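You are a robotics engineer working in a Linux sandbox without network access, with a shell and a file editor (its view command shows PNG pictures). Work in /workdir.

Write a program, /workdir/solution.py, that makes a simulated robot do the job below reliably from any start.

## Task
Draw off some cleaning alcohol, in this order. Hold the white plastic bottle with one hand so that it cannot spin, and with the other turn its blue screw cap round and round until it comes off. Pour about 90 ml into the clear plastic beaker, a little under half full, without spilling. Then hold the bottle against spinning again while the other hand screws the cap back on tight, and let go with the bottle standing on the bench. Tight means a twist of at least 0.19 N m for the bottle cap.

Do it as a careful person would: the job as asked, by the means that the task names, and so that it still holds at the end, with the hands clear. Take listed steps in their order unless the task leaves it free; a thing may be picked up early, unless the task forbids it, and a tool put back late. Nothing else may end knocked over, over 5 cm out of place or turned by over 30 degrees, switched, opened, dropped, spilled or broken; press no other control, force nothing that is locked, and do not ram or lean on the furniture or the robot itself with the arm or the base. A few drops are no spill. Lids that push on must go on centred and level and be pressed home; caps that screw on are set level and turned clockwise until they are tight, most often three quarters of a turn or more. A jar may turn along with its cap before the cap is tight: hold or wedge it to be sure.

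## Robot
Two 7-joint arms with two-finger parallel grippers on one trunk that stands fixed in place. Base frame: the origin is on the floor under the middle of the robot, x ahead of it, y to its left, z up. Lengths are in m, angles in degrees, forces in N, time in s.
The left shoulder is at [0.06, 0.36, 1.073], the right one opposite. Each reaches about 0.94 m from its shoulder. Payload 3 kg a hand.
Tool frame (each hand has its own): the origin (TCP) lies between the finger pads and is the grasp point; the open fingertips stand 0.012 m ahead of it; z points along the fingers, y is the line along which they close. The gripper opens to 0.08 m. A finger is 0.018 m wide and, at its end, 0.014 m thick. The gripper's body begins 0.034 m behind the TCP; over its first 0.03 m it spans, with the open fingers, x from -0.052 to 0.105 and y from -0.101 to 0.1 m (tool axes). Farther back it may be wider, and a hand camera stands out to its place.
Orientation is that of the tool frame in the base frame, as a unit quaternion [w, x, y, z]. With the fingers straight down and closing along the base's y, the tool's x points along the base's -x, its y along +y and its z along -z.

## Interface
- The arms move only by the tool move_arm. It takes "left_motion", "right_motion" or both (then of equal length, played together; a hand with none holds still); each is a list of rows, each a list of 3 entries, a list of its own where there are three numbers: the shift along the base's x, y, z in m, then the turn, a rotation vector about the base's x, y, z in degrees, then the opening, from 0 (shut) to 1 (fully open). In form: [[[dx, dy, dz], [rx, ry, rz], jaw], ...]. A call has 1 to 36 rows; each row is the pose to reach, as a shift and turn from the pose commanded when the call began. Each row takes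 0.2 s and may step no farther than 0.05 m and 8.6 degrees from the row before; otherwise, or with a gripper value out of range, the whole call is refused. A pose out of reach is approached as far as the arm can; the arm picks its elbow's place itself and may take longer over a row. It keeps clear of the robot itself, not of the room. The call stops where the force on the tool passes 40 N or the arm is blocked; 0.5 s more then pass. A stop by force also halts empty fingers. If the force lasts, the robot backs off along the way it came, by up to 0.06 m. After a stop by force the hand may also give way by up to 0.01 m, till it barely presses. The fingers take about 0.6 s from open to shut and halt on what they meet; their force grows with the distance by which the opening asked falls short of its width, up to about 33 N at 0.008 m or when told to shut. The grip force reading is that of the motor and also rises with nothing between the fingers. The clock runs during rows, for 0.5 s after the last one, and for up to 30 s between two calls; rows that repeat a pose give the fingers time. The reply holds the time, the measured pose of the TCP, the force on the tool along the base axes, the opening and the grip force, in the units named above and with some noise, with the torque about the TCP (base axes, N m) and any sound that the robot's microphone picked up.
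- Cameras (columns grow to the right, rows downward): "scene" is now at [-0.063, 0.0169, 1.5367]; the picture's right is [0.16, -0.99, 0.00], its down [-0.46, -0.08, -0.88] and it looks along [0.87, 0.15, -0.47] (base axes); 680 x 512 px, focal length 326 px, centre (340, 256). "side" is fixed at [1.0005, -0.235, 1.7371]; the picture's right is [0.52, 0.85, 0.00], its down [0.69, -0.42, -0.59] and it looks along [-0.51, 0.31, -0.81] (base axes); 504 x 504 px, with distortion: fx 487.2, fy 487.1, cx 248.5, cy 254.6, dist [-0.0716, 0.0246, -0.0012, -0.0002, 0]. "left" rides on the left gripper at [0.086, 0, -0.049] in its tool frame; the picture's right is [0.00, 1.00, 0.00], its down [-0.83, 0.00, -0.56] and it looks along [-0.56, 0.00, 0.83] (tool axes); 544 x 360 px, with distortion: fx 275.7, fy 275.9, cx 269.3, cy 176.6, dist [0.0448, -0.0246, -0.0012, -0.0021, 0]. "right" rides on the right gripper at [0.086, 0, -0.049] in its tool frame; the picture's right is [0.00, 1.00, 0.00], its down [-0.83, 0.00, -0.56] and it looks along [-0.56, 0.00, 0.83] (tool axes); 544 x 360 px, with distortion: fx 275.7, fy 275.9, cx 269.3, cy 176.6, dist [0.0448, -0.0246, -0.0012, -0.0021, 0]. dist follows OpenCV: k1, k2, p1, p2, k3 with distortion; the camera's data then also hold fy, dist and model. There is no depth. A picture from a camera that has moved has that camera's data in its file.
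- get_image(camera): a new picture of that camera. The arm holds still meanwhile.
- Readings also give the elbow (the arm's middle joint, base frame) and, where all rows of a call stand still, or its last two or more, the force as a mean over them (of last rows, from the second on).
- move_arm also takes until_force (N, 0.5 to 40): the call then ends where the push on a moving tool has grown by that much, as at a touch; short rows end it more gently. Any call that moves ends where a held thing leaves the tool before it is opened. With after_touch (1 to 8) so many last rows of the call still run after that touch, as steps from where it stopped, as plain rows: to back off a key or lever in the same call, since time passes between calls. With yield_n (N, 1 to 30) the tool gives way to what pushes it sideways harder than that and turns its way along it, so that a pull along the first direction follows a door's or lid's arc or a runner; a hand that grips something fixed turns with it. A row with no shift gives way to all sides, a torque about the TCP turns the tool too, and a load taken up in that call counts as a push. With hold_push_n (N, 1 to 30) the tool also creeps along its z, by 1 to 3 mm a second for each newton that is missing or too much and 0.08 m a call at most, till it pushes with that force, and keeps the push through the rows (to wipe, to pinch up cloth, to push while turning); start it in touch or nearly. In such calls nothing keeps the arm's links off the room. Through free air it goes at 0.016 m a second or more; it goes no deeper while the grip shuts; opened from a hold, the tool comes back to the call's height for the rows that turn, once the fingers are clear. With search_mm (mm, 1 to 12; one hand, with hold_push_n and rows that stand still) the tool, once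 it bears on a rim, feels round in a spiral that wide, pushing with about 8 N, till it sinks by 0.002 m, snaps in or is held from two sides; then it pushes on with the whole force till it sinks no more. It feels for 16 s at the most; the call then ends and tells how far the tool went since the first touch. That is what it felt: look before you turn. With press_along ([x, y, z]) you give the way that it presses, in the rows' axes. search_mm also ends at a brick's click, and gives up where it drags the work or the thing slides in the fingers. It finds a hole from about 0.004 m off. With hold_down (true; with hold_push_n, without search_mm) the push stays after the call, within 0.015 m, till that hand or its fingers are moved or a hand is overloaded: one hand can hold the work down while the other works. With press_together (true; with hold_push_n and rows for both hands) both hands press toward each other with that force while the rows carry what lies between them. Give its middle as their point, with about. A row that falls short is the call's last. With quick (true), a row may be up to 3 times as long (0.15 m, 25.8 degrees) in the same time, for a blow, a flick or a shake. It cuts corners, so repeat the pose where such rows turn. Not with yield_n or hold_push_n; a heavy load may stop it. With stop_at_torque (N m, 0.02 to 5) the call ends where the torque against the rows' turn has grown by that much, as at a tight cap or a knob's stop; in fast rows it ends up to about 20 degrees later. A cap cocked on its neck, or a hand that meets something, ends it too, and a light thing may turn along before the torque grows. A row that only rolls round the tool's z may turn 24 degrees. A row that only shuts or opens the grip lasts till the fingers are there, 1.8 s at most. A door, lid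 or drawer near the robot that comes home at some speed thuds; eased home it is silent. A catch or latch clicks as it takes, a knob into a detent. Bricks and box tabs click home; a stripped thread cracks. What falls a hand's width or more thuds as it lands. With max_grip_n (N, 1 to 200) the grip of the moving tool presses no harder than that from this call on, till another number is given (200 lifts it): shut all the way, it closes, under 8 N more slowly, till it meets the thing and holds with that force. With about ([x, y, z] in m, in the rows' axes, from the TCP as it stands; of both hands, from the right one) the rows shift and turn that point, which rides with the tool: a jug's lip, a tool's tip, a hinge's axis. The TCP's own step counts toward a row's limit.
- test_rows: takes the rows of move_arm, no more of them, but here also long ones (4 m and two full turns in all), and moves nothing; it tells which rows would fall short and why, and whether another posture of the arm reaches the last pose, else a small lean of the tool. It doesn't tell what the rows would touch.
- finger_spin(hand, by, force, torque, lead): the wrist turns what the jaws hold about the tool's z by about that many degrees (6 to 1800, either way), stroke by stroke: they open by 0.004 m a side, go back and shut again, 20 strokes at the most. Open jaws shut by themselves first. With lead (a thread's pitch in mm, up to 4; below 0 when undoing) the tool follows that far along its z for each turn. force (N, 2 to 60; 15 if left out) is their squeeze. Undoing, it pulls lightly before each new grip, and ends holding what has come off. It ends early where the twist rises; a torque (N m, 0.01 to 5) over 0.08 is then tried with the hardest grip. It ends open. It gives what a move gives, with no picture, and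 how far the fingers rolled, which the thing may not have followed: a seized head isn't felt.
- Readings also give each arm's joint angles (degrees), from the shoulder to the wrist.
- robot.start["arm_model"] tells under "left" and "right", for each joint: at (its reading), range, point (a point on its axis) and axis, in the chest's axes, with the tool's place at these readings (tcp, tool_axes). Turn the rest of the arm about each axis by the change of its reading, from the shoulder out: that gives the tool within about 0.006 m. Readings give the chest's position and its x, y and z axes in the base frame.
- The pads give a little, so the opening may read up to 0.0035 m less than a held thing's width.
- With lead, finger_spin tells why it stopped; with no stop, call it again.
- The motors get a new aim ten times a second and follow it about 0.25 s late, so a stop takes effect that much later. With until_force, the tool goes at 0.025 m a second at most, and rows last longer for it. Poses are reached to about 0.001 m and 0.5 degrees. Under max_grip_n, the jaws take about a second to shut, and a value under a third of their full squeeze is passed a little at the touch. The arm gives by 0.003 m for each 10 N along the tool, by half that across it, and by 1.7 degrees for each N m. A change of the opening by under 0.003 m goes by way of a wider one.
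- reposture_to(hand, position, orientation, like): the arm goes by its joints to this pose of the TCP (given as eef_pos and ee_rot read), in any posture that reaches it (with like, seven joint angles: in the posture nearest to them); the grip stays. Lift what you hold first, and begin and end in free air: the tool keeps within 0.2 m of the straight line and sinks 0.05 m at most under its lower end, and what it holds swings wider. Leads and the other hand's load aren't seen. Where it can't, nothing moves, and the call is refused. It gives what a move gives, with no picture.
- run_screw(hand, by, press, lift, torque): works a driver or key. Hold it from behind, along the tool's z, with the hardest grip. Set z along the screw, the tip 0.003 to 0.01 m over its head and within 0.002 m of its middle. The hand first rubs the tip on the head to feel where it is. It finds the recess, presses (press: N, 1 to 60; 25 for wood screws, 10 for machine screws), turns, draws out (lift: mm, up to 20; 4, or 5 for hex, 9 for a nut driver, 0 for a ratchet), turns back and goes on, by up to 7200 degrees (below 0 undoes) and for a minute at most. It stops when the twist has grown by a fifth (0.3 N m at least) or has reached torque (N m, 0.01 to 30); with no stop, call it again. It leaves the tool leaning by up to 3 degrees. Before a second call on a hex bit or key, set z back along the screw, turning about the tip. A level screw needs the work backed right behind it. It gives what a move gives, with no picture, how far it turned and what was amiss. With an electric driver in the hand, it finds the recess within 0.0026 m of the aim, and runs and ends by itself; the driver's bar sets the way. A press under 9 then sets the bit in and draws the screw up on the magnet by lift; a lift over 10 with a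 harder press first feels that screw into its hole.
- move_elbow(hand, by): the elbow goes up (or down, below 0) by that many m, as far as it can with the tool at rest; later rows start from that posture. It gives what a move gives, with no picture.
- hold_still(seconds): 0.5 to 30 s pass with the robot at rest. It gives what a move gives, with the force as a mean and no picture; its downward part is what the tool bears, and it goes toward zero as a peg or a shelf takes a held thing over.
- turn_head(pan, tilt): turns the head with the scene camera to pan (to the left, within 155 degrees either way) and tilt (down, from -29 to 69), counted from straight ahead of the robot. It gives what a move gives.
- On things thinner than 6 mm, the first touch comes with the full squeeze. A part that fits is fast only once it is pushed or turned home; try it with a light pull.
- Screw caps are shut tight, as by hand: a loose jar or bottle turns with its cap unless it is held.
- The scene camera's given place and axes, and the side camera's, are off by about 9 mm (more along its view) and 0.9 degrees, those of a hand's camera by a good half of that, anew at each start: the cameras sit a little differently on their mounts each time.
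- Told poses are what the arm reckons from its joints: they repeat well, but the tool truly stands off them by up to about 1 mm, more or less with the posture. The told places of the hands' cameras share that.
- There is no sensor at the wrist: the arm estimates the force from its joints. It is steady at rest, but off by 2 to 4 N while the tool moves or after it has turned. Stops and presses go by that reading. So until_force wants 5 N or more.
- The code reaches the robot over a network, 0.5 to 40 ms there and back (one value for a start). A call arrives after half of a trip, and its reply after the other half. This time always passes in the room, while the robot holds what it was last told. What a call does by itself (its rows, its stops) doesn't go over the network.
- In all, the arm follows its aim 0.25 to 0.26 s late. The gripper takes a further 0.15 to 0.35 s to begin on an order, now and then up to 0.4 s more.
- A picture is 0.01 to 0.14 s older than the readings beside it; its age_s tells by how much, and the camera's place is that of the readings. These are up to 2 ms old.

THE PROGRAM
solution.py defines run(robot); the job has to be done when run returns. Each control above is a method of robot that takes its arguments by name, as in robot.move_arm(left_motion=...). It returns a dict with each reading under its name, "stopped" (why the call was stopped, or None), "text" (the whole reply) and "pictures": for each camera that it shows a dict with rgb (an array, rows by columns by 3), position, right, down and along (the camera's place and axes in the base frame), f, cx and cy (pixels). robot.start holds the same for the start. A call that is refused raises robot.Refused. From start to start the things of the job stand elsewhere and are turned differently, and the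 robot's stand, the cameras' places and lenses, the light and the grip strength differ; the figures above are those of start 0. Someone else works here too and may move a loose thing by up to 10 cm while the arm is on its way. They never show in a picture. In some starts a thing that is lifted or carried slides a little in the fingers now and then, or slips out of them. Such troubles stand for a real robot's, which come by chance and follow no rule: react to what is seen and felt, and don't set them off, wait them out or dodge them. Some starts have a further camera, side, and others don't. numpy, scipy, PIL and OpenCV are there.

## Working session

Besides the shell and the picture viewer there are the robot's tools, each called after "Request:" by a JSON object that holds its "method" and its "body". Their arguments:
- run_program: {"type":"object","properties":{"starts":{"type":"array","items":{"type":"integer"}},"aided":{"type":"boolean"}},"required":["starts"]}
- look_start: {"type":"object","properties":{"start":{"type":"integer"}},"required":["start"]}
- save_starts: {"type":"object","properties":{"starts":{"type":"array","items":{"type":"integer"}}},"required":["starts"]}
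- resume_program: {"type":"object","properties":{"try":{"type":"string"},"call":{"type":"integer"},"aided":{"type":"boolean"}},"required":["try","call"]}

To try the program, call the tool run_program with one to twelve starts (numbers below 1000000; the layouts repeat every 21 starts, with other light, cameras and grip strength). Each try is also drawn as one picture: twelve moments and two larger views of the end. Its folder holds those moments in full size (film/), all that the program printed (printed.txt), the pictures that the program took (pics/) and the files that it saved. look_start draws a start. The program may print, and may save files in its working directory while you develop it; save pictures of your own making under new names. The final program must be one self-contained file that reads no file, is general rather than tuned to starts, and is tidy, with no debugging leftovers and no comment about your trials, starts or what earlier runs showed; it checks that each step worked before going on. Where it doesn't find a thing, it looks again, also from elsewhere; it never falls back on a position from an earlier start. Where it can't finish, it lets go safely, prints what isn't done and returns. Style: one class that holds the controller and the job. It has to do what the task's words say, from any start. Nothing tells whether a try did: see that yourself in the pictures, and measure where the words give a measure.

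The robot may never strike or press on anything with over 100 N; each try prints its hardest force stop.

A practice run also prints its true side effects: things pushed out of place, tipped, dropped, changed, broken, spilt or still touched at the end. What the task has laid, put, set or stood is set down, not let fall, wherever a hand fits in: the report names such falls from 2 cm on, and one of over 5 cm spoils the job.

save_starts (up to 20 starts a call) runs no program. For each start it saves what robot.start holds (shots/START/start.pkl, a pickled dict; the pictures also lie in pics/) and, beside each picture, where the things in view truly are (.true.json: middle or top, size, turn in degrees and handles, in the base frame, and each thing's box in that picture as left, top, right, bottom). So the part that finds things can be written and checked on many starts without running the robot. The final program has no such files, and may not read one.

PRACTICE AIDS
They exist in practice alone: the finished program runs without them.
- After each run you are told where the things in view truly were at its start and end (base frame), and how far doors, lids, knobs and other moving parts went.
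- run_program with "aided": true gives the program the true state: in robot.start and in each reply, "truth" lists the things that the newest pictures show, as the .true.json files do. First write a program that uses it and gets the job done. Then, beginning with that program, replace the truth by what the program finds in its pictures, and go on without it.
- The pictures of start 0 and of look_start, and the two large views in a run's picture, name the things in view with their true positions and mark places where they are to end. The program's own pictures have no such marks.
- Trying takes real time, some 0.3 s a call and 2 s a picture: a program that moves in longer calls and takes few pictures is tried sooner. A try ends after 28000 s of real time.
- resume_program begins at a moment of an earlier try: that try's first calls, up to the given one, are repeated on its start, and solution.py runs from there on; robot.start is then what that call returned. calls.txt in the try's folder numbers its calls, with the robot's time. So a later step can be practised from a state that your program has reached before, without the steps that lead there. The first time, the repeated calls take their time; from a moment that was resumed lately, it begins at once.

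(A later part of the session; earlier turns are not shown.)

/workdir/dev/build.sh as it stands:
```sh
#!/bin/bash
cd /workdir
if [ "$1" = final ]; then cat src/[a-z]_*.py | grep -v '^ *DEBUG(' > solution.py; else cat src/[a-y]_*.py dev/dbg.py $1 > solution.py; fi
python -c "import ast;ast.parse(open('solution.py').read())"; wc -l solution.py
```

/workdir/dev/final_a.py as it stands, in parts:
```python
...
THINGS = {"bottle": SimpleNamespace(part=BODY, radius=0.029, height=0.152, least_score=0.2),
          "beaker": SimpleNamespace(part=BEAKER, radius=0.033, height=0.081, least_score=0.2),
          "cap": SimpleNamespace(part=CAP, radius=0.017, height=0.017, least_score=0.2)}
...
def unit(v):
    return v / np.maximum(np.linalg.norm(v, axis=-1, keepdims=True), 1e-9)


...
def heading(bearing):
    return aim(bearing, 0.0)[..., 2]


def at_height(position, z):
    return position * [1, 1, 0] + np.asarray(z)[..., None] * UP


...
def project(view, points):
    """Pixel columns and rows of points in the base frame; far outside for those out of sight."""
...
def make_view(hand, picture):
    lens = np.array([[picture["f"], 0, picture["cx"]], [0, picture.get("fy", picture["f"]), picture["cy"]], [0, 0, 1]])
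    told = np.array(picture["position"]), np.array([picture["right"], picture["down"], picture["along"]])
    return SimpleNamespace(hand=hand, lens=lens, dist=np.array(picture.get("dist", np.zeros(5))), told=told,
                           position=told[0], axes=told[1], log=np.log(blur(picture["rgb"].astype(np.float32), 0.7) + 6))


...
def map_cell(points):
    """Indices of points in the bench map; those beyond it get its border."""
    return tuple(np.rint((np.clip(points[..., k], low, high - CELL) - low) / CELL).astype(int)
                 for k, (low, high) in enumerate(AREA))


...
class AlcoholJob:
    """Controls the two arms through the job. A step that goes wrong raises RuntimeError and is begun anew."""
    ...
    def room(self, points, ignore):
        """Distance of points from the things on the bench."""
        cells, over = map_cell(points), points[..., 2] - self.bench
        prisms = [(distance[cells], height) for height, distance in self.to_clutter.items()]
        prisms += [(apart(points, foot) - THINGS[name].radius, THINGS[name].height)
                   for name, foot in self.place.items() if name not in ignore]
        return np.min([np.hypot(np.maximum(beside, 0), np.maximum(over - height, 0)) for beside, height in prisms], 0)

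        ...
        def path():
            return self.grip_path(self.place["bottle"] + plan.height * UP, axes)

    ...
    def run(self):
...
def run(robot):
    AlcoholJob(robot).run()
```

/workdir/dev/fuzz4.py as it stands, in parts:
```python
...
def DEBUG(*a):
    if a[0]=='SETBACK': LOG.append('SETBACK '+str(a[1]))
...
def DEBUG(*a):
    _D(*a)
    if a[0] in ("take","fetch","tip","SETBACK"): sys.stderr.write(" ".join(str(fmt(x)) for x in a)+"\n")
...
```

View /workdir/runs/040_start181/film.png

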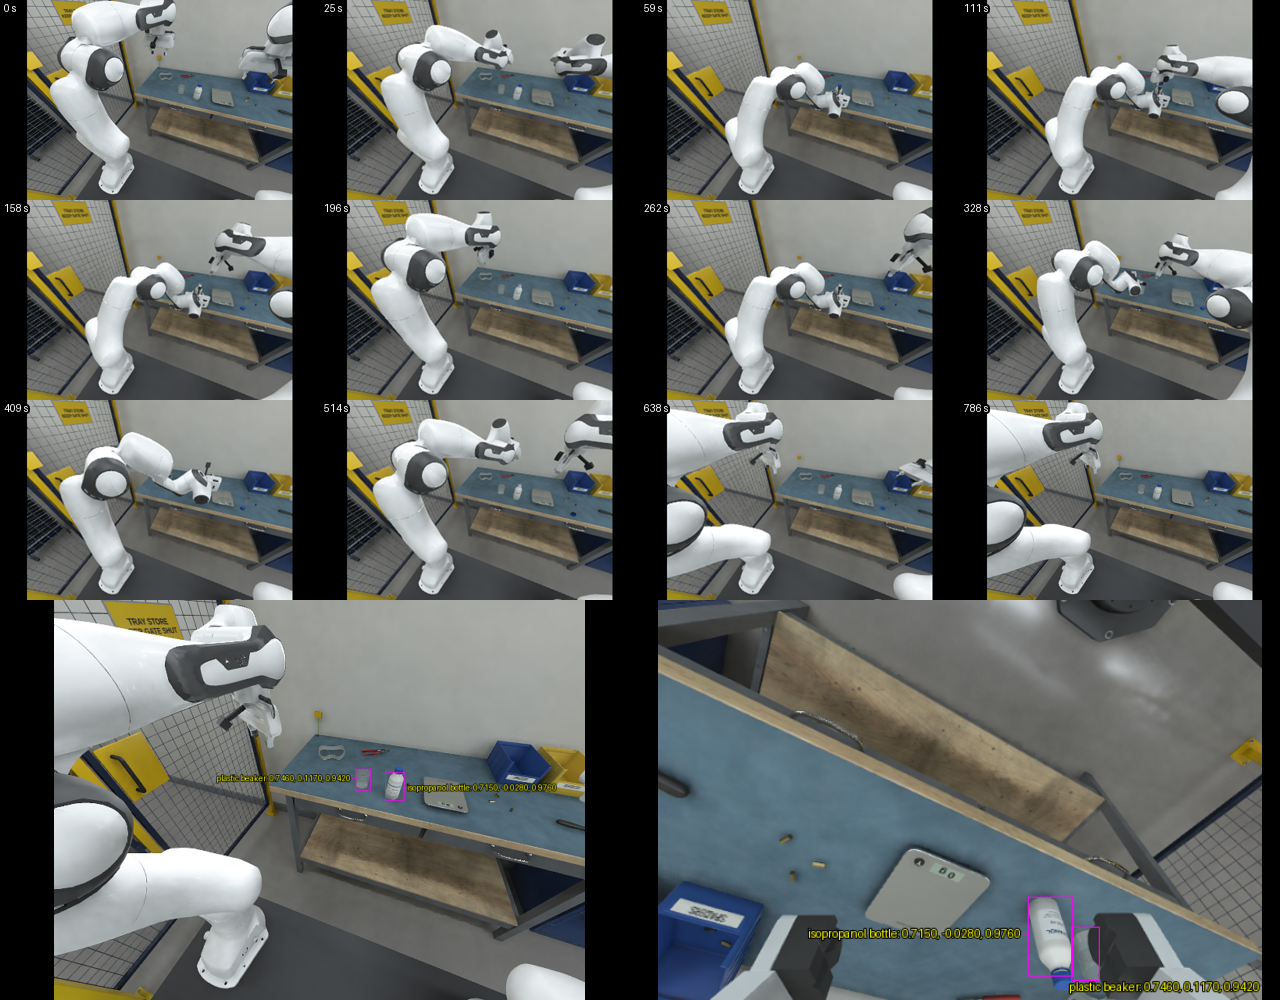

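```bash
cd /workdir && ls runs/040_start181 runs/040_start181/film; ls runs/040_start181/pics | tr '\n' ' ' | cut -c1-2500; echo; head -5 runs/040_start181/calls.txt | cut -c1-300; grep -n -i -E 'left the tool|refus|no way' runs/040_start18[13]/calls.txt | cut -c1-400; cat dev/mont.py
```

```text
runs/040_start181:
calls.txt
film
film.png
pics
printed.txt
solution.py

runs/040_start181/film:
00_0s.png
01_25s.png
02_59s.png
03_111s.png
04_158s.png
05_196s.png
06_262s.png
07_328s.png
08_409s.png
09_514s.png
10_638s.png
11_786s.png
000_left.json 000_left.png 000_right.json 000_right.png 000_scene.json 000_scene.png 000_side.json 000_side.png 002_left.json 002_left.png 004_left.json 004_left.png 007_left.json 007_left.png 009_left.json 009_left.png 012_left.json 012_left.png 014_right.json 014_right.png 018_right.json 018_right.png 020_right.json 020_right.png 023_right.json 023_right.png 025_right.json 025_right.png 035_left.json 035_left.png 039_left.json 039_left.png 041_left.json 041_left.png 046_left.json 046_left.png 051_right.json 051_right.png 056_right.json 056_right.png 077_right.json 077_right.png 083_right.json 083_right.png 085_left.json 085_left.png 091_left.json 091_left.png 097_left.json 097_left.png 100_left.json 100_left.png 107_left.json 107_left.png 109_left.json 109_left.png 112_left.json 112_left.png 115_left.json 115_left.png 118_left.json 118_left.png 120_right.json 120_right.png 123_right.json 123_right.png 125_right.json 125_right.png 127_right.json 127_right.png 130_right.json 130_right.png 138_left.json 138_left.png 141_left.json 141_left.png 143_left.json 143_left.png 147_left.json 147_left.png 151_right.json 151_right.png 153_left.json 153_left.png 154_right.json 154_right.png 156_left.json 156_left.png 157_right.json 157_right.png 160_left.json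 160_left.png 161_right.json 161_right.png 164_left.json 164_left.png 165_right.json 165_right.png 167_left.json 167_left.png 168_right.json 168_right.png 170_left.json 170_left.png 171_right.json 171_right.png 174_right.json 174_right.png 176_left.json 176_left.png 177_right.json 177_right.png 181_left.json 181_left.png 182_right.json 182_right.png 186_left.json 186_left.png 187_right.json 187_right.png 190_left.json 190_left.png 191_right.json 191_right.png 194_left.json 194_left.png 195_right.json 195_right.png 199_left.json 199_left.png 200_right.json 200_right.png 203_left.json 203_left.png 204_right.json 204_right.png 208_left.json 208_left.png 209_right.json 209_right.png 212_left.json 212_left.png 213_right.json 213_right.png 217_right.json 217_right.png 226_left.json 226_left.png 228_left.json 228_left.png 231_left.json 231_left.png 234_left.json 234_left.png 242_left.json 242_left.png 245_left.json 245_left.png 250_left.json 250_left.png 253_left.json 253_left.png 255_left.json 255_left.png 259_left.json 259_left.png 264_right.json 264_right.png 268_right.json 268_right.png 273_right.json 273_right.png 277_right.json 277_right.png 281_right.json 281_right.png 285_right.json 285_right.png 296_left.json 296

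1 1.7 s reposture_to
2 1.7 s get_image
3 4.8 s move_arm
4 4.8 s get_image
5 7.6 s move_arm
import sys,glob,cv2,numpy as np
run=sys.argv[1]; ims=[]
for n in sys.argv[2:]:
    f=glob.glob(f'/workdir/runs/{run}/pics/{int(n):03d}_*.png')[0]; im=cv2.imread(f); cv2.putText(im,f.split('/')[-1],(5,20),0,0.6,(0,255,255),2); ims.append(im)
nc=3
while len(ims)%nc: ims.append(ims[0]*0)
cv2.imwrite('/workdir/dev/v.png',np.vstack([np.hstack(ims[i:i+nc]) for i in range(0,len(ims),nc)]))
```

```bash
cd /workdir && cat > dev/ends.py <<'EOF'
import sys,glob,json,cv2,numpy as np
sys.path.insert(0,'/workdir'); import importlib.util
spec=importlib.util.spec_from_file_location('S','/workdir/dev/final_a.py'); S=importlib.util.module_from_spec(spec); spec.loader.exec_module(S)
def tile(run,K,B):
    fs=sorted(glob.glob(f'/workdir/runs/{run}/pics/*_[lr]*.json'),key=lambda f:int(f.split('/')[-1].split('_')[0])); out=[]
    def load(f):
        d=json.load(open(f)); im=cv2.imread(f[:-4]+'png'); d['rgb']=im[...,::-1]; return S.make_view('x',d),im
    V=[(f,json.load(open(f))) for f in fs]
    K=np.array([*K,0.902]); B=np.array([*B,0.902])
    same=[i for i in range(len(V)) if sum(np.linalg.norm(np.subtract(V[i][1]['position'],V[k][1]['position']))<1e-3 for k in range(max(0,i-6),i))>=3]
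    for f,c,h in ((V[same[-1]][0],K+[0,0,.04],.06),(V[-1][0],B+[0,0,.125],.04)):
        v,im=load(f); u,w=S.project(v,c); r=h*v.lens[0,0]/((c-v.position)@v.axes[2]); k=130/r
        M=np.array([[k,0,130-k*u],[0,k,130-k*w]],float); t=cv2.warpAffine(im,M,(260,260),flags=cv2.INTER_CUBIC)
        if h==.06:
            t=cv2.normalize(t,None,0,255,cv2.NORM_MINMAX)
            to=S.unit((v.position-K)*[1,1,0])
            for ml in (70,90,110):
                a,b=S.project(v,K+0.029*to+[0,0,S.BEAKER_FLOOR+ml/S.ML_PER_METRE]); p=(M@[a,b,1]).astype(int); cv2.circle(t,tuple(p.tolist()),2,(0,0,255) if ml==90 else (0,255,255),-1)
        cv2.putText(t,run[9:]+' '+f.split('/')[-1][:3],(4,16),0,.5,(0,255,255),1); out.append(t)
    return np.hstack(out)
T=[tile(f'{sys.argv[1]}_start{a[0]}',list(map(float,a[3:5])),list(map(float,a[1:3]))) for a in map(str.split,sys.stdin)]
while len(T)%3: T.append(T[0]*0)
cv2.imwrite('/workdir/dev/v.png',np.vstack([np.hstack(T[i:i+3]) for i in range(0,len(T),3)]))
EOF
python dev/ends.py 040 <<'EOF'
179 .624 -.025 .734 .038
180 .658 .022 .634 -.181
181 .715 -.028 .746 .117
182 .662 .299 .797 -.107
183 .622 .29 .835 -.03
184 .651 .03 .955 -.205
185 .709 .091 .768 -.042
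186 .709 .174 .79 -.065
187 .725 .233 .682 .055
188 .709 .057 .828 -.001
189 .609 .19 .827 -.106
190 .637 .17 .913 -.151
EOF
grep -n -v -E 'move_arm|get_image|hold_still' runs/040_start183/calls.txt | tr '\n' ';'
```

```text
1:1 1.3 s reposture_to;12:12 17.7 s reposture_to;22:22 46.3 s reposture_to;23:23 48.3 s reposture_to;24:24 50.3 s reposture_to;25:25 51.9 s reposture_to;26:26 53.6 s reposture_to;27:27 55.4 s reposture_to;39:39 73.5 s reposture_to;49:49 125.4 s finger_spin;62:62 164.7 s reposture_to;63:63 166.8 s reposture_to;72:72 181.4 s reposture_to;73:73 183.1 s reposture_to;74:74 185.0 s reposture_to;75:75 186.7 s reposture_to;86:86 202.2 s reposture_to;98:98 228.1 s reposture_to;99:99 230.4 s reposture_to;100:100 233.0 s reposture_to;101:101 235.7 s reposture_to;102:102 238.1 s reposture_to;114:114 263.9 s reposture_to;115:115 265.8 s reposture_to;199:199 403.1 s reposture_to;200:200 405.1 s reposture_to;209:209 419.3 s reposture_to;210:210 420.9 s reposture_to;211:211 422.5 s reposture_to;212:212 424.2 s reposture_to;213:213 426.7 s reposture_to;214:214 429.2 s reposture_to;227:227 447.5 s reposture_to;236:236 461.6 s reposture_to;260:260 520.8 s finger_spin;262:262 526.2 s reposture_to;282:282 556.1 s reposture_to;283:283 557.9 s reposture_to;284:284 559.8 s reposture_to;
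```

View /workdir/dev/v.png

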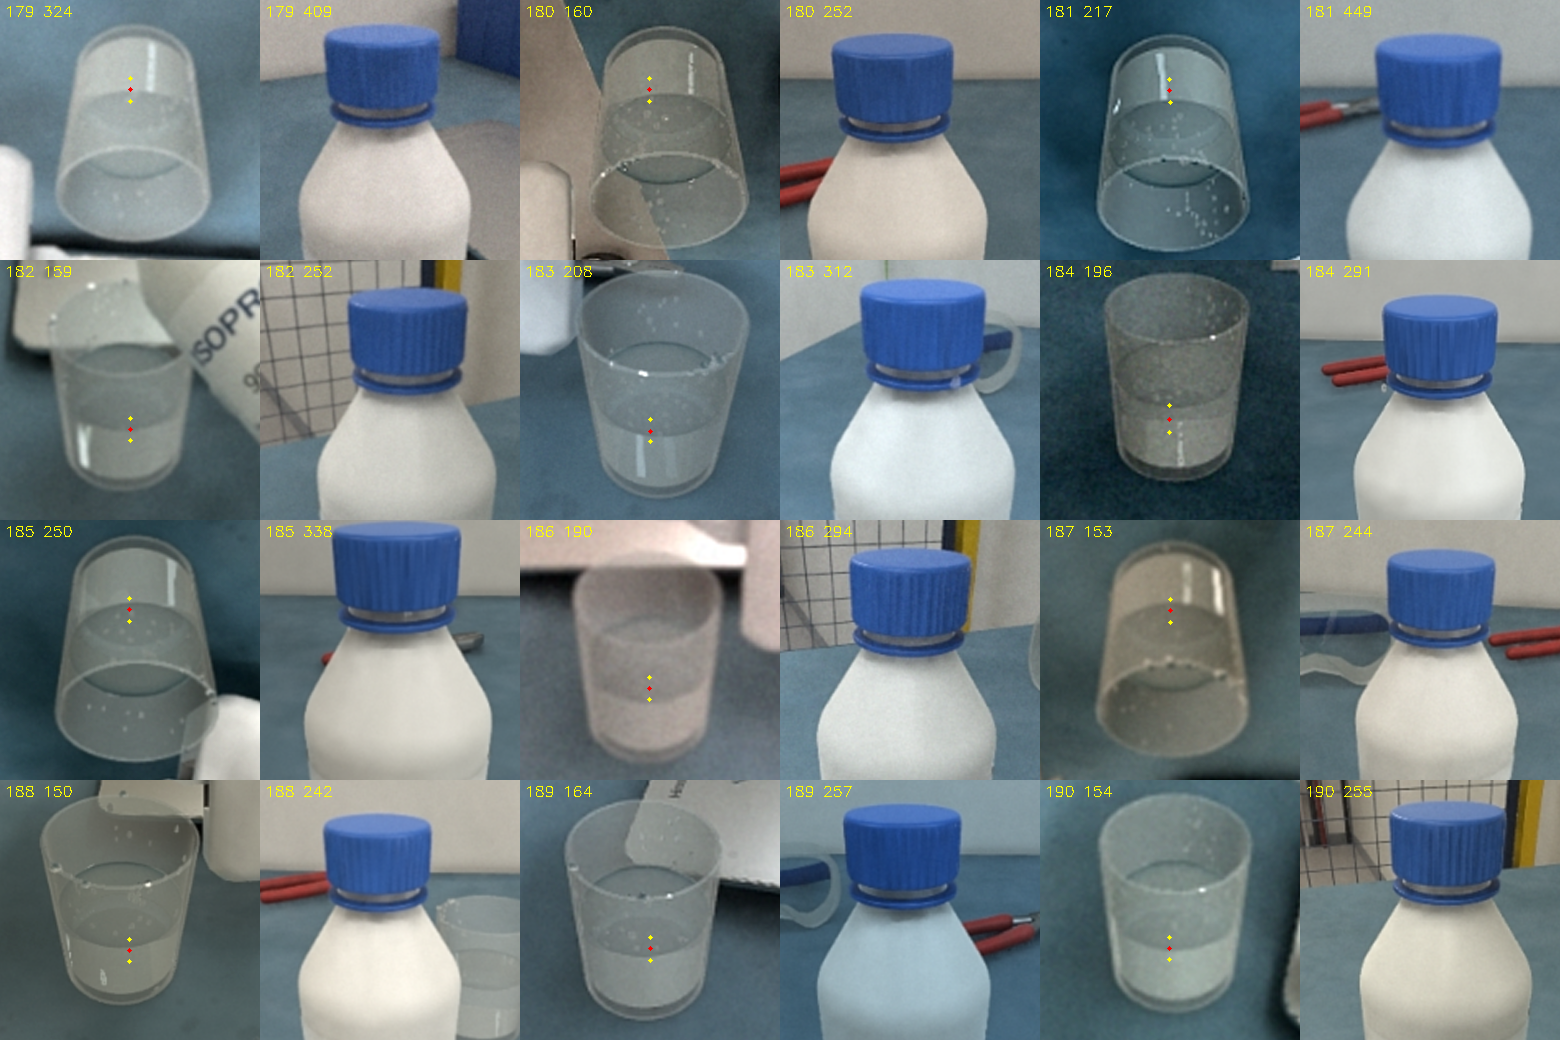

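Request:
{"method": "run_program", "body": {"starts": [191,192,193,194,195,196,197,198,199,200,201,202]}}

```text
start 191: the program ran to its end; ended at 443 s after 226 calls; force stops 0; side effects: none; picture: runs/041_start191/film.png
truly, at the start (base frame, m): isopropanol bottle middle [0.73, 0.112, 0.976], turned 101.0 degrees; plastic beaker middle [0.879, -0.091, 0.942], turned 96.0 degrees; bottle cap middle [0.73, 0.112, 1.045], turned 101.0 degrees; parts scale tare button middle [0.662, -0.355, 0.921], slid to -0.0 (shut 0.0, open 0.002); parts scale middle [0.748, -0.3, 0.911], turned -90.0 degrees
truly, at the end (base frame, m): isopropanol bottle middle [0.73, 0.114, 0.976], turned 103.0 degrees; plastic beaker middle [0.879, -0.091, 0.942], turned 96.0 degrees; parts scale tare button middle [0.662, -0.355, 0.921], slid to -0.0 (shut 0.0, open 0.002)
truly, parts that move: parts scale tare button slides from 0 (shut) to 2 (open) mm: -0 at the start, -0 to -0 on the way, -0 at the end; left rework bench drawer slides from 0 (shut) to 415 (open) mm: 0 at the start, 0 to 0 on the way, 0 at the end
Done: about 89 ml are in the beaker and the cap is tight.

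start 192: the program ran to its end; ended at 553 s after 290 calls; force stops 0; side effects: none; picture: runs/041_start192/film.png
truly, at the start (base frame, m): isopropanol bottle middle [0.799, 0.237, 0.976], turned -3.0 degrees; plastic beaker middle [0.909, -0.097, 0.942], turned 120.0 degrees; bottle cap middle [0.799, 0.237, 1.045], turned -3.0 degrees
truly, at the end (base frame, m): isopropanol bottle middle [0.726, 0.197, 0.976], turned 3.0 degrees; plastic beaker middle [0.909, -0.097, 0.942], turned 120.0 degrees; bottle cap middle [0.726, 0.197, 1.046], turned 118.0 degrees; parts scale tare button middle [0.712, -0.305, 0.921], slid to -0.0 (shut 0.0, open 0.002)
truly, parts that move: left rework bench drawer slides from 0 (shut) to 415 (open) mm: 0 at the start, 0 to 0 on the way, 0 at the end; parts scale tare button slides from 0 (shut) to 2 (open) mm: -0 at the start, -0 to -0 on the way, -0 at the end; right rework bench drawer slides from 0 (shut) to 415 (open) mm: 0 at the start, 0 to 0 on the way, 0 at the end
Done: about 91 ml are in the beaker and the cap is tight.

start 193: the program ran to its end; ended at 523 s after 264 calls; force stops 0; side effects: none; picture: runs/041_start193/film.png
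truly, at the start (base frame, m): isopropanol bottle middle [0.764, 0.064, 0.976], turned -169.0 degrees; plastic beaker middle [0.957, 0.177, 0.942], turned 97.0 degrees; bottle cap middle [0.764, 0.064, 1.045], turned -169.0 degrees
truly, at the end (base frame, m): isopropanol bottle middle [0.683, -0.022, 0.976], turned -167.0 degrees; plastic beaker middle [0.957, 0.177, 0.942], turned 97.0 degrees
truly, parts that move: left rework bench drawer slides from 0 (shut) to 415 (open) mm: 0 at the start, 0 to 0 on the way, 0 at the end; parts scale tare button slides from 0 (shut) to 2 (open) mm: -0 at the start, -0 to -0 on the way, -0 at the end; right rework bench drawer slides from 0 (shut) to 415 (open) mm: 0 at the start, 0 to 0 on the way, 0 at the end
Done: about 95 ml are in the beaker and the cap is tight.

start 194: the program ran to its end; ended at 551 s after 288 calls; force stops 0; side effects: none; picture: runs/041_start194/film.png
truly, at the start (base frame, m): isopropanol bottle middle [0.834, 0.127, 0.976], turned -130.0 degrees; plastic beaker middle [0.661, 0.078, 0.942], turned -33.0 degrees; bottle cap middle [0.834, 0.127, 1.045], turned -130.0 degrees; parts scale tare button middle [0.712, -0.305, 0.921], slid to -0.0 (shut 0.0, open 0.002); parts scale middle [0.798, -0.25, 0.911], turned -90.0 degrees
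truly, at the end (base frame, m): isopropanol bottle middle [0.676, 0.195, 0.976], turned -132.0 degrees; plastic beaker middle [0.661, 0.078, 0.942], turned -33.0 degrees; bottle cap middle [0.676, 0.195, 1.046], turned 48.0 degrees; parts scale tare button middle [0.712, -0.305, 0.921], slid to -0.0 (shut 0.0, open 0.002)
truly, parts that move: parts scale tare button slides from 0 (shut) to 2 (open) mm: -0 at the start, -0 to -0 on the way, -0 at the end; left rework bench drawer slides from 0 (shut) to 415 (open) mm: 0 at the start, 0 to 0 on the way, 0 at the end
Setback: the left hand didn't get there (stopped in row 20 (left hand): the held thing left the tool; the commanded pose is now the measured one)
Done: about 94 ml are in the beaker and the cap is tight.

start 195: the program ran to its end; ended at 424 s after 208 calls; force stops 0; side effects: none; picture: runs/041_start195/film.png
truly, at the start (base frame, m): isopropanol bottle middle [0.669, 0.125, 0.976], turned 94.0 degrees; plastic beaker middle [0.765, 0.079, 0.942], turned -109.0 degrees; bottle cap middle [0.669, 0.125, 1.045], turned 94.0 degrees; parts scale tare button middle [0.712, -0.355, 0.921], slid to -0.0 (shut 0.0, open 0.002)
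truly, at the end (base frame, m): isopropanol bottle middle [0.67, 0.124, 0.976], turned 94.0 degrees; plastic beaker middle [0.765, 0.079, 0.942], turned -109.0 degrees; bottle cap middle [0.67, 0.124, 1.046], turned -91.0 degrees; parts scale tare button middle [0.712, -0.355, 0.921], slid to -0.0 (shut 0.0, open 0.002)
truly, parts that move: parts scale tare button slides from 0 (shut) to 2 (open) mm: -0 at the start, -0 to -0 on the way, -0 at the end; left rework bench drawer slides from 0 (shut) to 415 (open) mm: 0 at the start, 0 to 0 on the way, 0 at the end
Done: about 92 ml are in the beaker and the cap is tight.

start 196: the program ran to its end; ended at 469 s after 246 calls; force stops 0; side effects: none; picture: runs/041_start196/film.png
truly, at the start (base frame, m): isopropanol bottle middle [0.793, -0.026, 0.976], turned -122.0 degrees; plastic beaker middle [0.639, -0.139, 0.942], turned -97.0 degrees; bottle cap middle [0.793, -0.026, 1.045], turned -122.0 degrees; parts scale tare button middle [0.712, -0.355, 0.921], slid to -0.0 (shut 0.0, open 0.002); parts scale middle [0.798, -0.3, 0.911], turned -90.0 degrees
truly, at the end (base frame, m): isopropanol bottle middle [0.679, 0.025, 0.976], turned -103.0 degrees; plastic beaker middle [0.639, -0.139, 0.942], turned -97.0 degrees; parts scale tare button middle [0.712, -0.355, 0.921], slid to -0.0 (shut 0.0, open 0.002)
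truly, parts that move: parts scale tare button slides from 0 (shut) to 2 (open) mm: -0 at the start, -0 to -0 on the way, -0 at the end; left rework bench drawer slides from 0 (shut) to 415 (open) mm: 0 at the start, 0 to 0 on the way, 0 at the end
Done: about 90 ml are in the beaker and the cap is tight.

start 197: the program ran to its end; ended at 497 s after 250 calls; force stops 0; side effects: none; picture: runs/041_start197/film.png
truly, at the start (base frame, m): isopropanol bottle middle [0.855, 0.182, 0.976], turned 58.0 degrees; plastic beaker middle [0.726, 0.107, 0.942], turned -161.0 degrees; bottle cap middle [0.855, 0.182, 1.045], turned 58.0 degrees
truly, at the end (base frame, m): isopropanol bottle middle [0.676, 0.225, 0.976], turned 59.0 degrees; plastic beaker middle [0.726, 0.107, 0.942], turned -161.0 degrees; bottle cap middle [0.676, 0.225, 1.046], turned -144.0 degrees; parts scale tare button middle [0.712, -0.305, 0.921], slid to -0.0 (shut 0.0, open 0.002)
truly, parts that move: left rework bench drawer slides from 0 (shut) to 415 (open) mm: 0 at the start, 0 to 0 on the way, 0 at the end; parts scale tare button slides from 0 (shut) to 2 (open) mm: -0 at the start, -0 to -0 on the way, -0 at the end
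Done: about 93 ml are in the beaker and the cap is tight.

start 198: the program ran to its end; ended at 488 s after 262 calls; force stops 0; side effects: none; picture: runs/041_start198/film.png
truly, at the start (base frame, m): isopropanol bottle middle [0.78, -0.095, 0.976], turned 65.0 degrees; plastic beaker middle [0.885, -0.022, 0.942], turned 14.0 degrees; bottle cap middle [0.78, -0.095, 1.045], turned 65.0 degrees; parts scale tare button middle [0.712, -0.355, 0.921], slid to -0.0 (shut 0.0, open 0.002)
truly, at the end (base frame, m): isopropanol bottle middle [0.68, 0.025, 0.976], turned 65.0 degrees; plastic beaker middle [0.885, -0.022, 0.942], turned 14.0 degrees; parts scale tare button middle [0.712, -0.355, 0.921], slid to -0.0 (shut 0.0, open 0.002)
truly, parts that move: parts scale tare button slides from 0 (shut) to 2 (open) mm: -0 at the start, -0 to -0 on the way, -0 at the end; left rework bench drawer slides from 0 (shut) to 415 (open) mm: 0 at the start, 0 to 0 on the way, 0 at the end
Done: about 96 ml are in the beaker and the cap is tight.

start 199: the program ran to its end; ended at 499 s after 255 calls; force stops 0; side effects: none; picture: runs/041_start199/film.png
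truly, at the start (base frame, m): isopropanol bottle middle [0.831, 0.019, 0.976], turned 49.0 degrees; plastic beaker middle [0.781, -0.1, 0.942], turned 123.0 degrees; parts scale tare button middle [0.762, -0.305, 0.921], slid to -0.0 (shut 0.0, open 0.002); bottle cap middle [0.831, 0.019, 1.045], turned 49.0 degrees
truly, at the end (base frame, m): isopropanol bottle middle [0.72, 0.148, 0.976], turned 54.0 degrees; plastic beaker middle [0.781, -0.1, 0.942], turned 123.0 degrees; bottle cap middle [0.72, 0.148, 1.046], turned -130.0 degrees
truly, parts that move: parts scale tare button slides from 0 (shut) to 2 (open) mm: -0 at the start, -0 to -0 on the way, -0 at the end; left rework bench drawer slides from 0 (shut) to 415 (open) mm: 0 at the start, 0 to 0 on the way, 0 at the end; right rework bench drawer slides from 0 (shut) to 415 (open) mm: 0 at the start, 0 to 0 on the way, 0 at the end
Done: about 90 ml are in the beaker and the cap is tight.

start 200: the program ran to its end; ended at 477 s after 246 calls; force stops 0; side effects: none; picture: runs/041_start200/film.png
truly, at the start (base frame, m): isopropanol bottle middle [0.859, -0.056, 0.976], turned 147.0 degrees; plastic beaker middle [0.734, 0.038, 0.942], turned 136.0 degrees; parts scale tare button middle [0.662, -0.255, 0.921], slid to -0.0 (shut 0.0, open 0.002); parts scale middle [0.748, -0.2, 0.911], turned -90.0 degrees; bottle cap middle [0.859, -0.056, 1.045], turned 147.0 degrees; brass spacer middle [0.771, -0.4, 0.906], turned 15.0 degrees
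truly, at the end (base frame, m): isopropanol bottle middle [0.626, -0.025, 0.976], turned 139.0 degrees; plastic beaker middle [0.734, 0.038, 0.942], turned 136.0 degrees; parts scale tare button middle [0.662, -0.255, 0.921], slid to -0.0 (shut 0.0, open 0.002)
truly, parts that move: parts scale tare button slides from 0 (shut) to 2 (open) mm: -0 at the start, -0 to -0 on the way, -0 at the end; left rework bench drawer slides from 0 (shut) to 415 (open) mm: 0 at the start, 0 to 0 on the way, 0 at the end; right rework bench drawer slides from 0 (shut) to 415 (open) mm: 0 at the start, 0 to 0 on the way, 0 at the end
Done: about 94 ml are in the beaker and the cap is tight.

start 201: the program ran to its end; ended at 435 s after 223 calls; force stops 0; side effects: none; picture: runs/041_start201/film.png
truly, at the start (base frame, m): isopropanol bottle middle [0.657, 0.022, 0.976], turned -172.0 degrees; plastic beaker middle [0.634, -0.181, 0.942], turned -112.0 degrees; bottle cap middle [0.657, 0.022, 1.045], turned -172.0 degrees; parts scale tare button middle [0.712, -0.305, 0.921], slid to -0.0 (shut 0.0, open 0.002); pliers middle [0.878, 0.095, 0.91], turned -60.0 degrees; parts scale middle [0.798, -0.25, 0.911], turned -90.0 degrees; safety goggles middle [0.998, 0.35, 0.939], turned -70.0 degrees
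truly, at the end (base frame, m): isopropanol bottle middle [0.66, 0.021, 0.976], turned -170.0 degrees; plastic beaker middle [0.634, -0.181, 0.942], turned -113.0 degrees; parts scale tare button middle [0.712, -0.305, 0.921], slid to -0.0 (shut 0.0, open 0.002)
truly, parts that move: parts scale tare button slides from 0 (shut) to 2 (open) mm: -0 at the start, -0 to -0 on the way, -0 at the end; left rework bench drawer slides from 0 (shut) to 415 (open) mm: 0 at the start, 0 to 0 on the way, 0 at the end; right rework bench drawer slides from 0 (shut) to 415 (open) mm: 0 at the start, 0 to 0 on the way, 0 at the end
Done: about 92 ml are in the beaker and the cap is tight.

start 202: the program ran to its end; ended at 467 s after 225 calls; force stops 0; side effects: none; picture: runs/041_start202/film.png
truly, at the start (base frame, m): isopropanol bottle middle [0.715, -0.032, 0.976], turned -116.0 degrees; plastic beaker middle [0.746, 0.117, 0.942], turned -105.0 degrees; bottle cap middle [0.715, -0.032, 1.045], turned -116.0 degrees
truly, at the end (base frame, m): isopropanol bottle middle [0.716, -0.031, 0.976], turned -115.0 degrees; plastic beaker middle [0.746, 0.117, 0.942], turned -105.0 degrees; parts scale tare button middle [0.712, -0.305, 0.921], slid to -0.0 (shut 0.0, open 0.002)
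truly, parts that move: left rework bench drawer slides from 0 (shut) to 415 (open) mm: 0 at the start, 0 to 0 on the way, 0 at the end; parts scale tare button slides from 0 (shut) to 2 (open) mm: -0 at the start, -0 to -0 on the way, -0 at the end; right rework bench drawer slides from 0 (shut) to 415 (open) mm: 0 at the start, 0 to 0 on the way, 0 at the end
Done: about 92 ml are in the beaker and the cap is tight.
```

```bash
cd /workdir && grep -h -c 'no longer seen' runs/*/printed.txt | sort | uniq -c; grep -l 'no longer seen' runs/*/printed.txt; cat runs/0[2-4]*/printed.txt | grep Setback | sed -E 's/[0-9]+/N/g' | cut -c1-130 | sort | uniq -c | sort -rn; cat > dev/x8.py <<'EOF'

def _shift(self,name):
    p=self.place[name]; rng=np.random.default_rng(int(abs(p[0]*1e5+p[1]*1e6)))
    for _ in range(500):
        q=p+rng.uniform(.03,.10)*heading(rng.uniform(-180,180))
        if self.room(q[None],(name,))[0]>THINGS[name].radius+.025 and self.to_edge[map_cell(q)]>.06 and q[0]<(.88 if name=='bottle' else .96): break
    else: return
    DEBUG('SHIFT',name,'true',p,'believed',q); print('SHIFT',name,((p-q)*1000).round()[:2]); self.place[name]=q
_survey=AlcoholJob.survey; _lay=AlcoholJob.lay_cap_aside
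def _s(self,shift):
    _survey(self,shift); self._n=getattr(self,'_n',0)+1
    if self._n<=2: _shift(self,('bottle','beaker')[self._n-1])
_recap=AlcoholJob.right_cap
def _r(self):
    if not hasattr(self,'_c'): self._c=1; _shift(self,'cap')
    _recap(self)
AlcoholJob.survey=_s; AlcoholJob.right_cap=_r
ATTEMPTS=9
EOF
dev/build.sh dev/x8.py
```

```text
    165 0
      8 1
      2 3
      1 6
runs/023_start6/printed.txt
runs/026_start110/printed.txt
runs/026_start116/printed.txt
runs/026_start117/printed.txt
runs/027_start124/printed.txt
runs/027_start130/printed.txt
runs/027_start134/printed.txt
runs/028_start143/printed.txt
runs/029_start154/printed.txt
runs/030_start159/printed.txt
runs/030_start166/printed.txt
     36 Setback: the bottle has slid in the fingers
     35 Setback: the bottle isn't seen standing on the bench
     21 Setback: the left hand didn't get there (stopped in row N (left hand): the held thing left the tool; the commanded pose is now the
     17 Setback: the cap didn't go over the neck
     14 Setback: the cap doesn't lie as it was thought to
     13 Setback: the right hand didn't get there (it fell short)
     12 Setback: the liquid in the beaker isn't seen clearly
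     11 Setback: the bottle is no longer seen where it was
      9 Setback: the beaker is no longer seen where it was
      8 Setback: dropped on purpose
      2 Setback: the right hand didn't get there (stopped in row N (right hand): the force on the tool passed its limit at N N (the readin
      2 Setback: the cap has slid in the fingers
      2 Setback: it found no way there; nothing moved
      2 Setback: found no way to pour into the beaker
      1 Setback: there was no room to get at the fallen cap
      1 Setback: the right hand didn't get there (stopped in row N (right hand): the held thing left the tool; the commanded pose is now t
      1 Setback: the left hand didn't get there (stopped in row N (left hand): the force on the tool passed its limit at N N (the readings
      1 Setback: the left hand didn't get there (it fell short)
      1 Setback: the cap is stuck above its seat
      1 Setback: found no way to set the bottle down
1572 solution.py
```

Request:
{"method": "run_program", "body": {"starts": [180,182,186,187,188,191,195,197,199,202], "aided": true}}

```text
start 180: the program ran to its end; ended at 769 s after 420 calls; force stops 0; side effects: none; picture: runs/042_start180/film.png
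truly, at the start (base frame, m): isopropanol bottle middle [0.657, 0.022, 0.976], turned -172.0 degrees; plastic beaker middle [0.634, -0.181, 0.942], turned -112.0 degrees; bottle cap middle [0.657, 0.022, 1.045], turned -172.0 degrees; parts scale tare button middle [0.712, -0.305, 0.921], slid to -0.0 (shut 0.0, open 0.002); parts scale middle [0.798, -0.25, 0.911], turned -90.0 degrees; pliers middle [0.878, 0.095, 0.91], turned -60.0 degrees
truly, at the end (base frame, m): isopropanol bottle middle [0.657, 0.021, 0.976], turned 156.0 degrees; plastic beaker middle [0.634, -0.18, 0.942], turned -114.0 degrees
truly, parts that move: parts scale tare button slides from 0 (shut) to 2 (open) mm: -0 at the start, -0 to -0 on the way, -0 at the end; left rework bench drawer slides from 0 (shut) to 415 (open) mm: 0 at the start, 0 to 0 on the way, 0 at the end
SHIFT bottle [-95. -21.]
Setback: the bottle is no longer seen where it was
SHIFT beaker [-28. -58.]
Setback: the beaker is no longer seen where it was
SHIFT cap [-4. 35.]
Setback: the cap or the neck isn't seen from above
Done: about 91 ml are in the beaker and the cap is tight.

start 182: the program ran to its end; ended at 763 s after 432 calls; force stops 0; side effects: beaker was pushed out of place; picture: runs/042_start182/film.png
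truly, at the start (base frame, m): isopropanol bottle middle [0.664, 0.297, 0.976], turned -141.0 degrees; plastic beaker middle [0.797, -0.107, 0.942], turned -139.0 degrees; bottle cap middle [0.664, 0.297, 1.045], turned -141.0 degrees; parts scale tare button middle [0.662, -0.305, 0.921], slid to -0.0 (shut 0.0, open 0.002); parts scale middle [0.748, -0.25, 0.911], turned -90.0 degrees
truly, at the end (base frame, m): isopropanol bottle middle [0.628, -0.046, 0.976], turned -157.0 degrees; plastic beaker middle [0.728, -0.032, 0.942], turned 124.0 degrees; parts scale tare button middle [0.662, -0.305, 0.921], slid to -0.0 (shut 0.0, open 0.002)
truly, parts that move: parts scale tare button slides from 0 (shut) to 2 (open) mm: -0 at the start, -0 to -0 on the way, -0 at the end; left rework bench drawer slides from 0 (shut) to 415 (open) mm: 0 at the start, 0 to 0 on the way, 0 at the end; right rework bench drawer slides from 0 (shut) to 415 (open) mm: 0 at the start, 0 to 0 on the way, 0 at the end
SHIFT bottle [-77.  27.]
Setback: the bottle is no longer seen where it was
SHIFT beaker [-17. -47.]
Setback: the beaker is no longer seen where it was
SHIFT cap [-65. -19.]
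Setback: the cap or the neck isn't seen from above
Done: about 92 ml are in the beaker and the cap is tight.

start 186: the program ran to its end; ended at 827 s after 453 calls; force stops 0; side effects: none; picture: runs/042_start186/film.png
truly, at the start (base frame, m): isopropanol bottle middle [0.792, 0.237, 0.976], turned 49.0 degrees; plastic beaker middle [0.79, -0.065, 0.942], turned -11.0 degrees; parts scale tare button middle [0.712, -0.305, 0.921], slid to -0.0 (shut 0.0, open 0.002); parts scale middle [0.798, -0.25, 0.911], turned -90.0 degrees; bottle cap middle [0.792, 0.237, 1.045], turned 49.0 degrees
truly, at the end (base frame, m): isopropanol bottle middle [0.7, 0.223, 0.976], turned 58.0 degrees; plastic beaker middle [0.79, -0.065, 0.942], turned -11.0 degrees; bottle cap middle [0.7, 0.223, 1.046], turned -128.0 degrees
truly, parts that move: parts scale tare button slides from 0 (shut) to 2 (open) mm: -0 at the start, -0 to -0 on the way, -0 at the end; left rework bench drawer slides from 0 (shut) to 415 (open) mm: 0 at the start, 0 to 0 on the way, 0 at the end; right rework bench drawer slides from 0 (shut) to 415 (open) mm: 0 at the start, 0 to 0 on the way, 0 at the end
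SHIFT bottle [95. 24.]
Setback: the bottle is no longer seen where it was
SHIFT beaker [-27. -75.]
Setback: the beaker is no longer seen where it was
Setback: the left hand didn't get there (stopped in row 12 (left hand): the held thing left the tool; the commanded pose is now the measured one)
SHIFT cap [ 55. -33.]
Setback: the cap or the neck isn't seen from above
Done: about 95 ml are in the beaker and the cap is tight.

start 187: the program ran to its end; ended at 690 s after 372 calls; force stops 0; side effects: none; picture: runs/042_start187/film.png
truly, at the start (base frame, m): isopropanol bottle middle [0.724, 0.234, 0.976], turned 9.0 degrees; plastic beaker middle [0.682, 0.055, 0.942], turned -77.0 degrees; parts scale tare button middle [0.712, -0.255, 0.921], slid to -0.0 (shut 0.0, open 0.002); bottle cap middle [0.724, 0.234, 1.045], turned 9.0 degrees; parts scale middle [0.798, -0.2, 0.911], turned -90.0 degrees
truly, at the end (base frame, m): isopropanol bottle middle [0.727, 0.236, 0.976], turned 2.0 degrees; plastic beaker middle [0.682, 0.055, 0.942], turned -77.0 degrees; bottle cap middle [0.727, 0.236, 1.046], turned 176.0 degrees
truly, parts that move: parts scale tare button slides from 0 (shut) to 2 (open) mm: -0 at the start, -0 to -0 on the way, -0 at the end; left rework bench drawer slides from 0 (shut) to 415 (open) mm: 0 at the start, 0 to 0 on the way, 0 at the end
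SHIFT bottle [-27. -38.]
Setback: the bottle is no longer seen where it was
SHIFT beaker [-55. -68.]
Setback: the beaker is no longer seen where it was
SHIFT cap [ 23. -32.]
Setback: the cap or the neck isn't seen from above
Done: about 89 ml are in the beaker and the cap is tight.

start 188: the program ran to its end; ended at 680 s after 363 calls; force stops 0; side effects: none; picture: runs/042_start188/film.png
truly, at the start (base frame, m): isopropanol bottle middle [0.707, 0.057, 0.976], turned -180.0 degrees; plastic beaker middle [0.828, -0.001, 0.942], turned -85.0 degrees; bottle cap middle [0.707, 0.057, 1.045], turned -180.0 degrees; parts scale tare button middle [0.662, -0.255, 0.921], slid to -0.0 (shut 0.0, open 0.002)
truly, at the end (base frame, m): isopropanol bottle middle [0.706, 0.054, 0.976], turned 180.0 degrees; plastic beaker middle [0.828, -0.001, 0.942], turned -85.0 degrees; parts scale tare button middle [0.662, -0.255, 0.921], slid to -0.0 (shut 0.0, open 0.002)
truly, parts that move: parts scale tare button slides from 0 (shut) to 2 (open) mm: -0 at the start, -0 to -0 on the way, -0 at the end; left rework bench drawer slides from 0 (shut) to 415 (open) mm: 0 at the start, 0 to 0 on the way, 0 at the end; right rework bench drawer slides from 0 (shut) to 415 (open) mm: 0 at the start, 0 to 0 on the way, 0 at the end
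SHIFT bottle [70. 29.]
Setback: the bottle is no longer seen where it was
SHIFT beaker [44. 35.]
Setback: the beaker is no longer seen where it was
SHIFT cap [-57. -25.]
Setback: the cap or the neck isn't seen from above
Done: about 92 ml are in the beaker and the cap is tight.

start 191: the program ran to its end; ended at 712 s after 384 calls; force stops 0; side effects: none; picture: runs/042_start191/film.png
truly, at the start (base frame, m): isopropanol bottle middle [0.73, 0.112, 0.976], turned 101.0 degrees; plastic beaker middle [0.879, -0.091, 0.942], turned 96.0 degrees; bottle cap middle [0.73, 0.112, 1.045], turned 101.0 degrees; parts scale tare button middle [0.662, -0.355, 0.921], slid to -0.0 (shut 0.0, open 0.002); parts scale middle [0.748, -0.3, 0.911], turned -90.0 degrees
truly, at the end (base frame, m): isopropanol bottle middle [0.73, 0.114, 0.976], turned 103.0 degrees; plastic beaker middle [0.879, -0.091, 0.942], turned 96.0 degrees; parts scale tare button middle [0.662, -0.355, 0.921], slid to -0.0 (shut 0.0, open 0.002)
truly, parts that move: parts scale tare button slides from 0 (shut) to 2 (open) mm: -0 at the start, -0 to -0 on the way, -0 at the end; left rework bench drawer slides from 0 (shut) to 415 (open) mm: 0 at the start, 0 to 0 on the way, 0 at the end
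SHIFT bottle [-41.  34.]
Setback: the bottle is no longer seen where it was
SHIFT beaker [87. 48.]
Setback: the beaker is no longer seen where it was
SHIFT cap [-22.  30.]
Setback: the cap or the neck isn't seen from above
Done: about 95 ml are in the beaker and the cap is tight.

start 195: the program ran to its end; ended at 678 s after 368 calls; force stops 0; side effects: none; picture: runs/042_start195/film.png
truly, at the start (base frame, m): isopropanol bottle middle [0.669, 0.125, 0.976], turned 94.0 degrees; plastic beaker middle [0.765, 0.079, 0.942], turned -109.0 degrees; bottle cap middle [0.669, 0.125, 1.045], turned 94.0 degrees; parts scale tare button middle [0.712, -0.355, 0.921], slid to -0.0 (shut 0.0, open 0.002)
truly, at the end (base frame, m): isopropanol bottle middle [0.67, 0.125, 0.976], turned 93.0 degrees; plastic beaker middle [0.765, 0.079, 0.942], turned -109.0 degrees; bottle cap middle [0.67, 0.125, 1.046], turned 165.0 degrees; parts scale tare button middle [0.712, -0.355, 0.921], slid to -0.0 (shut 0.0, open 0.002)
truly, parts that move: parts scale tare button slides from 0 (shut) to 2 (open) mm: -0 at the start, -0 to -0 on the way, -0 at the end; left rework bench drawer slides from 0 (shut) to 415 (open) mm: 0 at the start, 0 to 0 on the way, 0 at the end
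SHIFT bottle [ 1. 68.]
Setback: the bottle is no longer seen where it was
SHIFT beaker [-0. 44.]
Setback: the beaker is no longer seen where it was
SHIFT cap [-31.  27.]
Setback: the cap or the neck isn't seen from above
Done: about 95 ml are in the beaker and the cap is tight.

start 197: the program ran to its end; ended at 753 s after 403 calls; force stops 0; side effects: none; picture: runs/042_start197/film.png
truly, at the start (base frame, m): isopropanol bottle middle [0.855, 0.182, 0.976], turned 58.0 degrees; plastic beaker middle [0.726, 0.107, 0.942], turned -161.0 degrees; bottle cap middle [0.855, 0.182, 1.045], turned 58.0 degrees
truly, at the end (base frame, m): isopropanol bottle middle [0.704, 0.22, 0.976], turned 44.0 degrees; plastic beaker middle [0.726, 0.107, 0.942], turned -161.0 degrees; bottle cap middle [0.704, 0.22, 1.046], turned -143.0 degrees; parts scale tare button middle [0.712, -0.305, 0.921], slid to -0.0 (shut 0.0, open 0.002)
truly, parts that move: left rework bench drawer slides from 0 (shut) to 415 (open) mm: 0 at the start, 0 to 0 on the way, 0 at the end; parts scale tare button slides from 0 (shut) to 2 (open) mm: -0 at the start, -0 to -0 on the way, -0 at the end
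SHIFT bottle [  5. -39.]
Setback: the bottle is no longer seen where it was
SHIFT beaker [41. 57.]
Setback: the beaker is no longer seen where it was
SHIFT cap [ 23. -32.]
Setback: the cap or the neck isn't seen from above
Done: about 87 ml are in the beaker and the cap is tight.

start 199: the program ran to its end; ended at 760 s after 420 calls; force stops 0; side effects: none; picture: runs/042_start199/film.png
truly, at the start (base frame, m): isopropanol bottle middle [0.831, 0.019, 0.976], turned 49.0 degrees; plastic beaker middle [0.781, -0.1, 0.942], turned 123.0 degrees; parts scale tare button middle [0.762, -0.305, 0.921], slid to -0.0 (shut 0.0, open 0.002); bottle cap middle [0.831, 0.019, 1.045], turned 49.0 degrees
truly, at the end (base frame, m): isopropanol bottle middle [0.723, 0.15, 0.976], turned 51.0 degrees; plastic beaker middle [0.781, -0.1, 0.942], turned 123.0 degrees; bottle cap middle [0.723, 0.15, 1.046], turned -158.0 degrees
truly, parts that move: parts scale tare button slides from 0 (shut) to 2 (open) mm: -0 at the start, -0 to -0 on the way, -0 at the end; left rework bench drawer slides from 0 (shut) to 415 (open) mm: 0 at the start, 0 to 0 on the way, 0 at the end; right rework bench drawer slides from 0 (shut) to 415 (open) mm: 0 at the start, 0 to 0 on the way, 0 at the end
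SHIFT bottle [ 23. -47.]
Setback: the bottle is no longer seen where it was
SHIFT beaker [-13. -37.]
Setback: the beaker is no longer seen where it was
SHIFT cap [-11.  78.]
Setback: the cap or the neck isn't seen from above
Done: about 95 ml are in the beaker and the cap is tight.

start 202: the program ran to its end; ended at 740 s after 399 calls; force stops 0; side effects: none; picture: runs/042_start202/film.png
truly, at the start (base frame, m): isopropanol bottle middle [0.715, -0.032, 0.976], turned -116.0 degrees; plastic beaker middle [0.746, 0.117, 0.942], turned -105.0 degrees; bottle cap middle [0.715, -0.032, 1.045], turned -116.0 degrees
truly, at the end (base frame, m): isopropanol bottle middle [0.678, -0.025, 0.976], turned -112.0 degrees; plastic beaker middle [0.746, 0.117, 0.942], turned -105.0 degrees
truly, parts that move: left rework bench drawer slides from 0 (shut) to 415 (open) mm: 0 at the start, 0 to 0 on the way, 0 at the end; parts scale tare button slides from 0 (shut) to 2 (open) mm: -0 at the start, -0 to -0 on the way, -0 at the end; right rework bench drawer slides from 0 (shut) to 415 (open) mm: 0 at the start, 0 to 0 on the way, 0 at the end
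SHIFT bottle [-38. -32.]
Setback: the bottle is no longer seen where it was
SHIFT beaker [-57. -64.]
Setback: the beaker is no longer seen where it was
SHIFT cap [20. 61.]
Setback: the cap or the neck isn't seen from above
Done: about 87 ml are in the beaker and the cap is tight.
```

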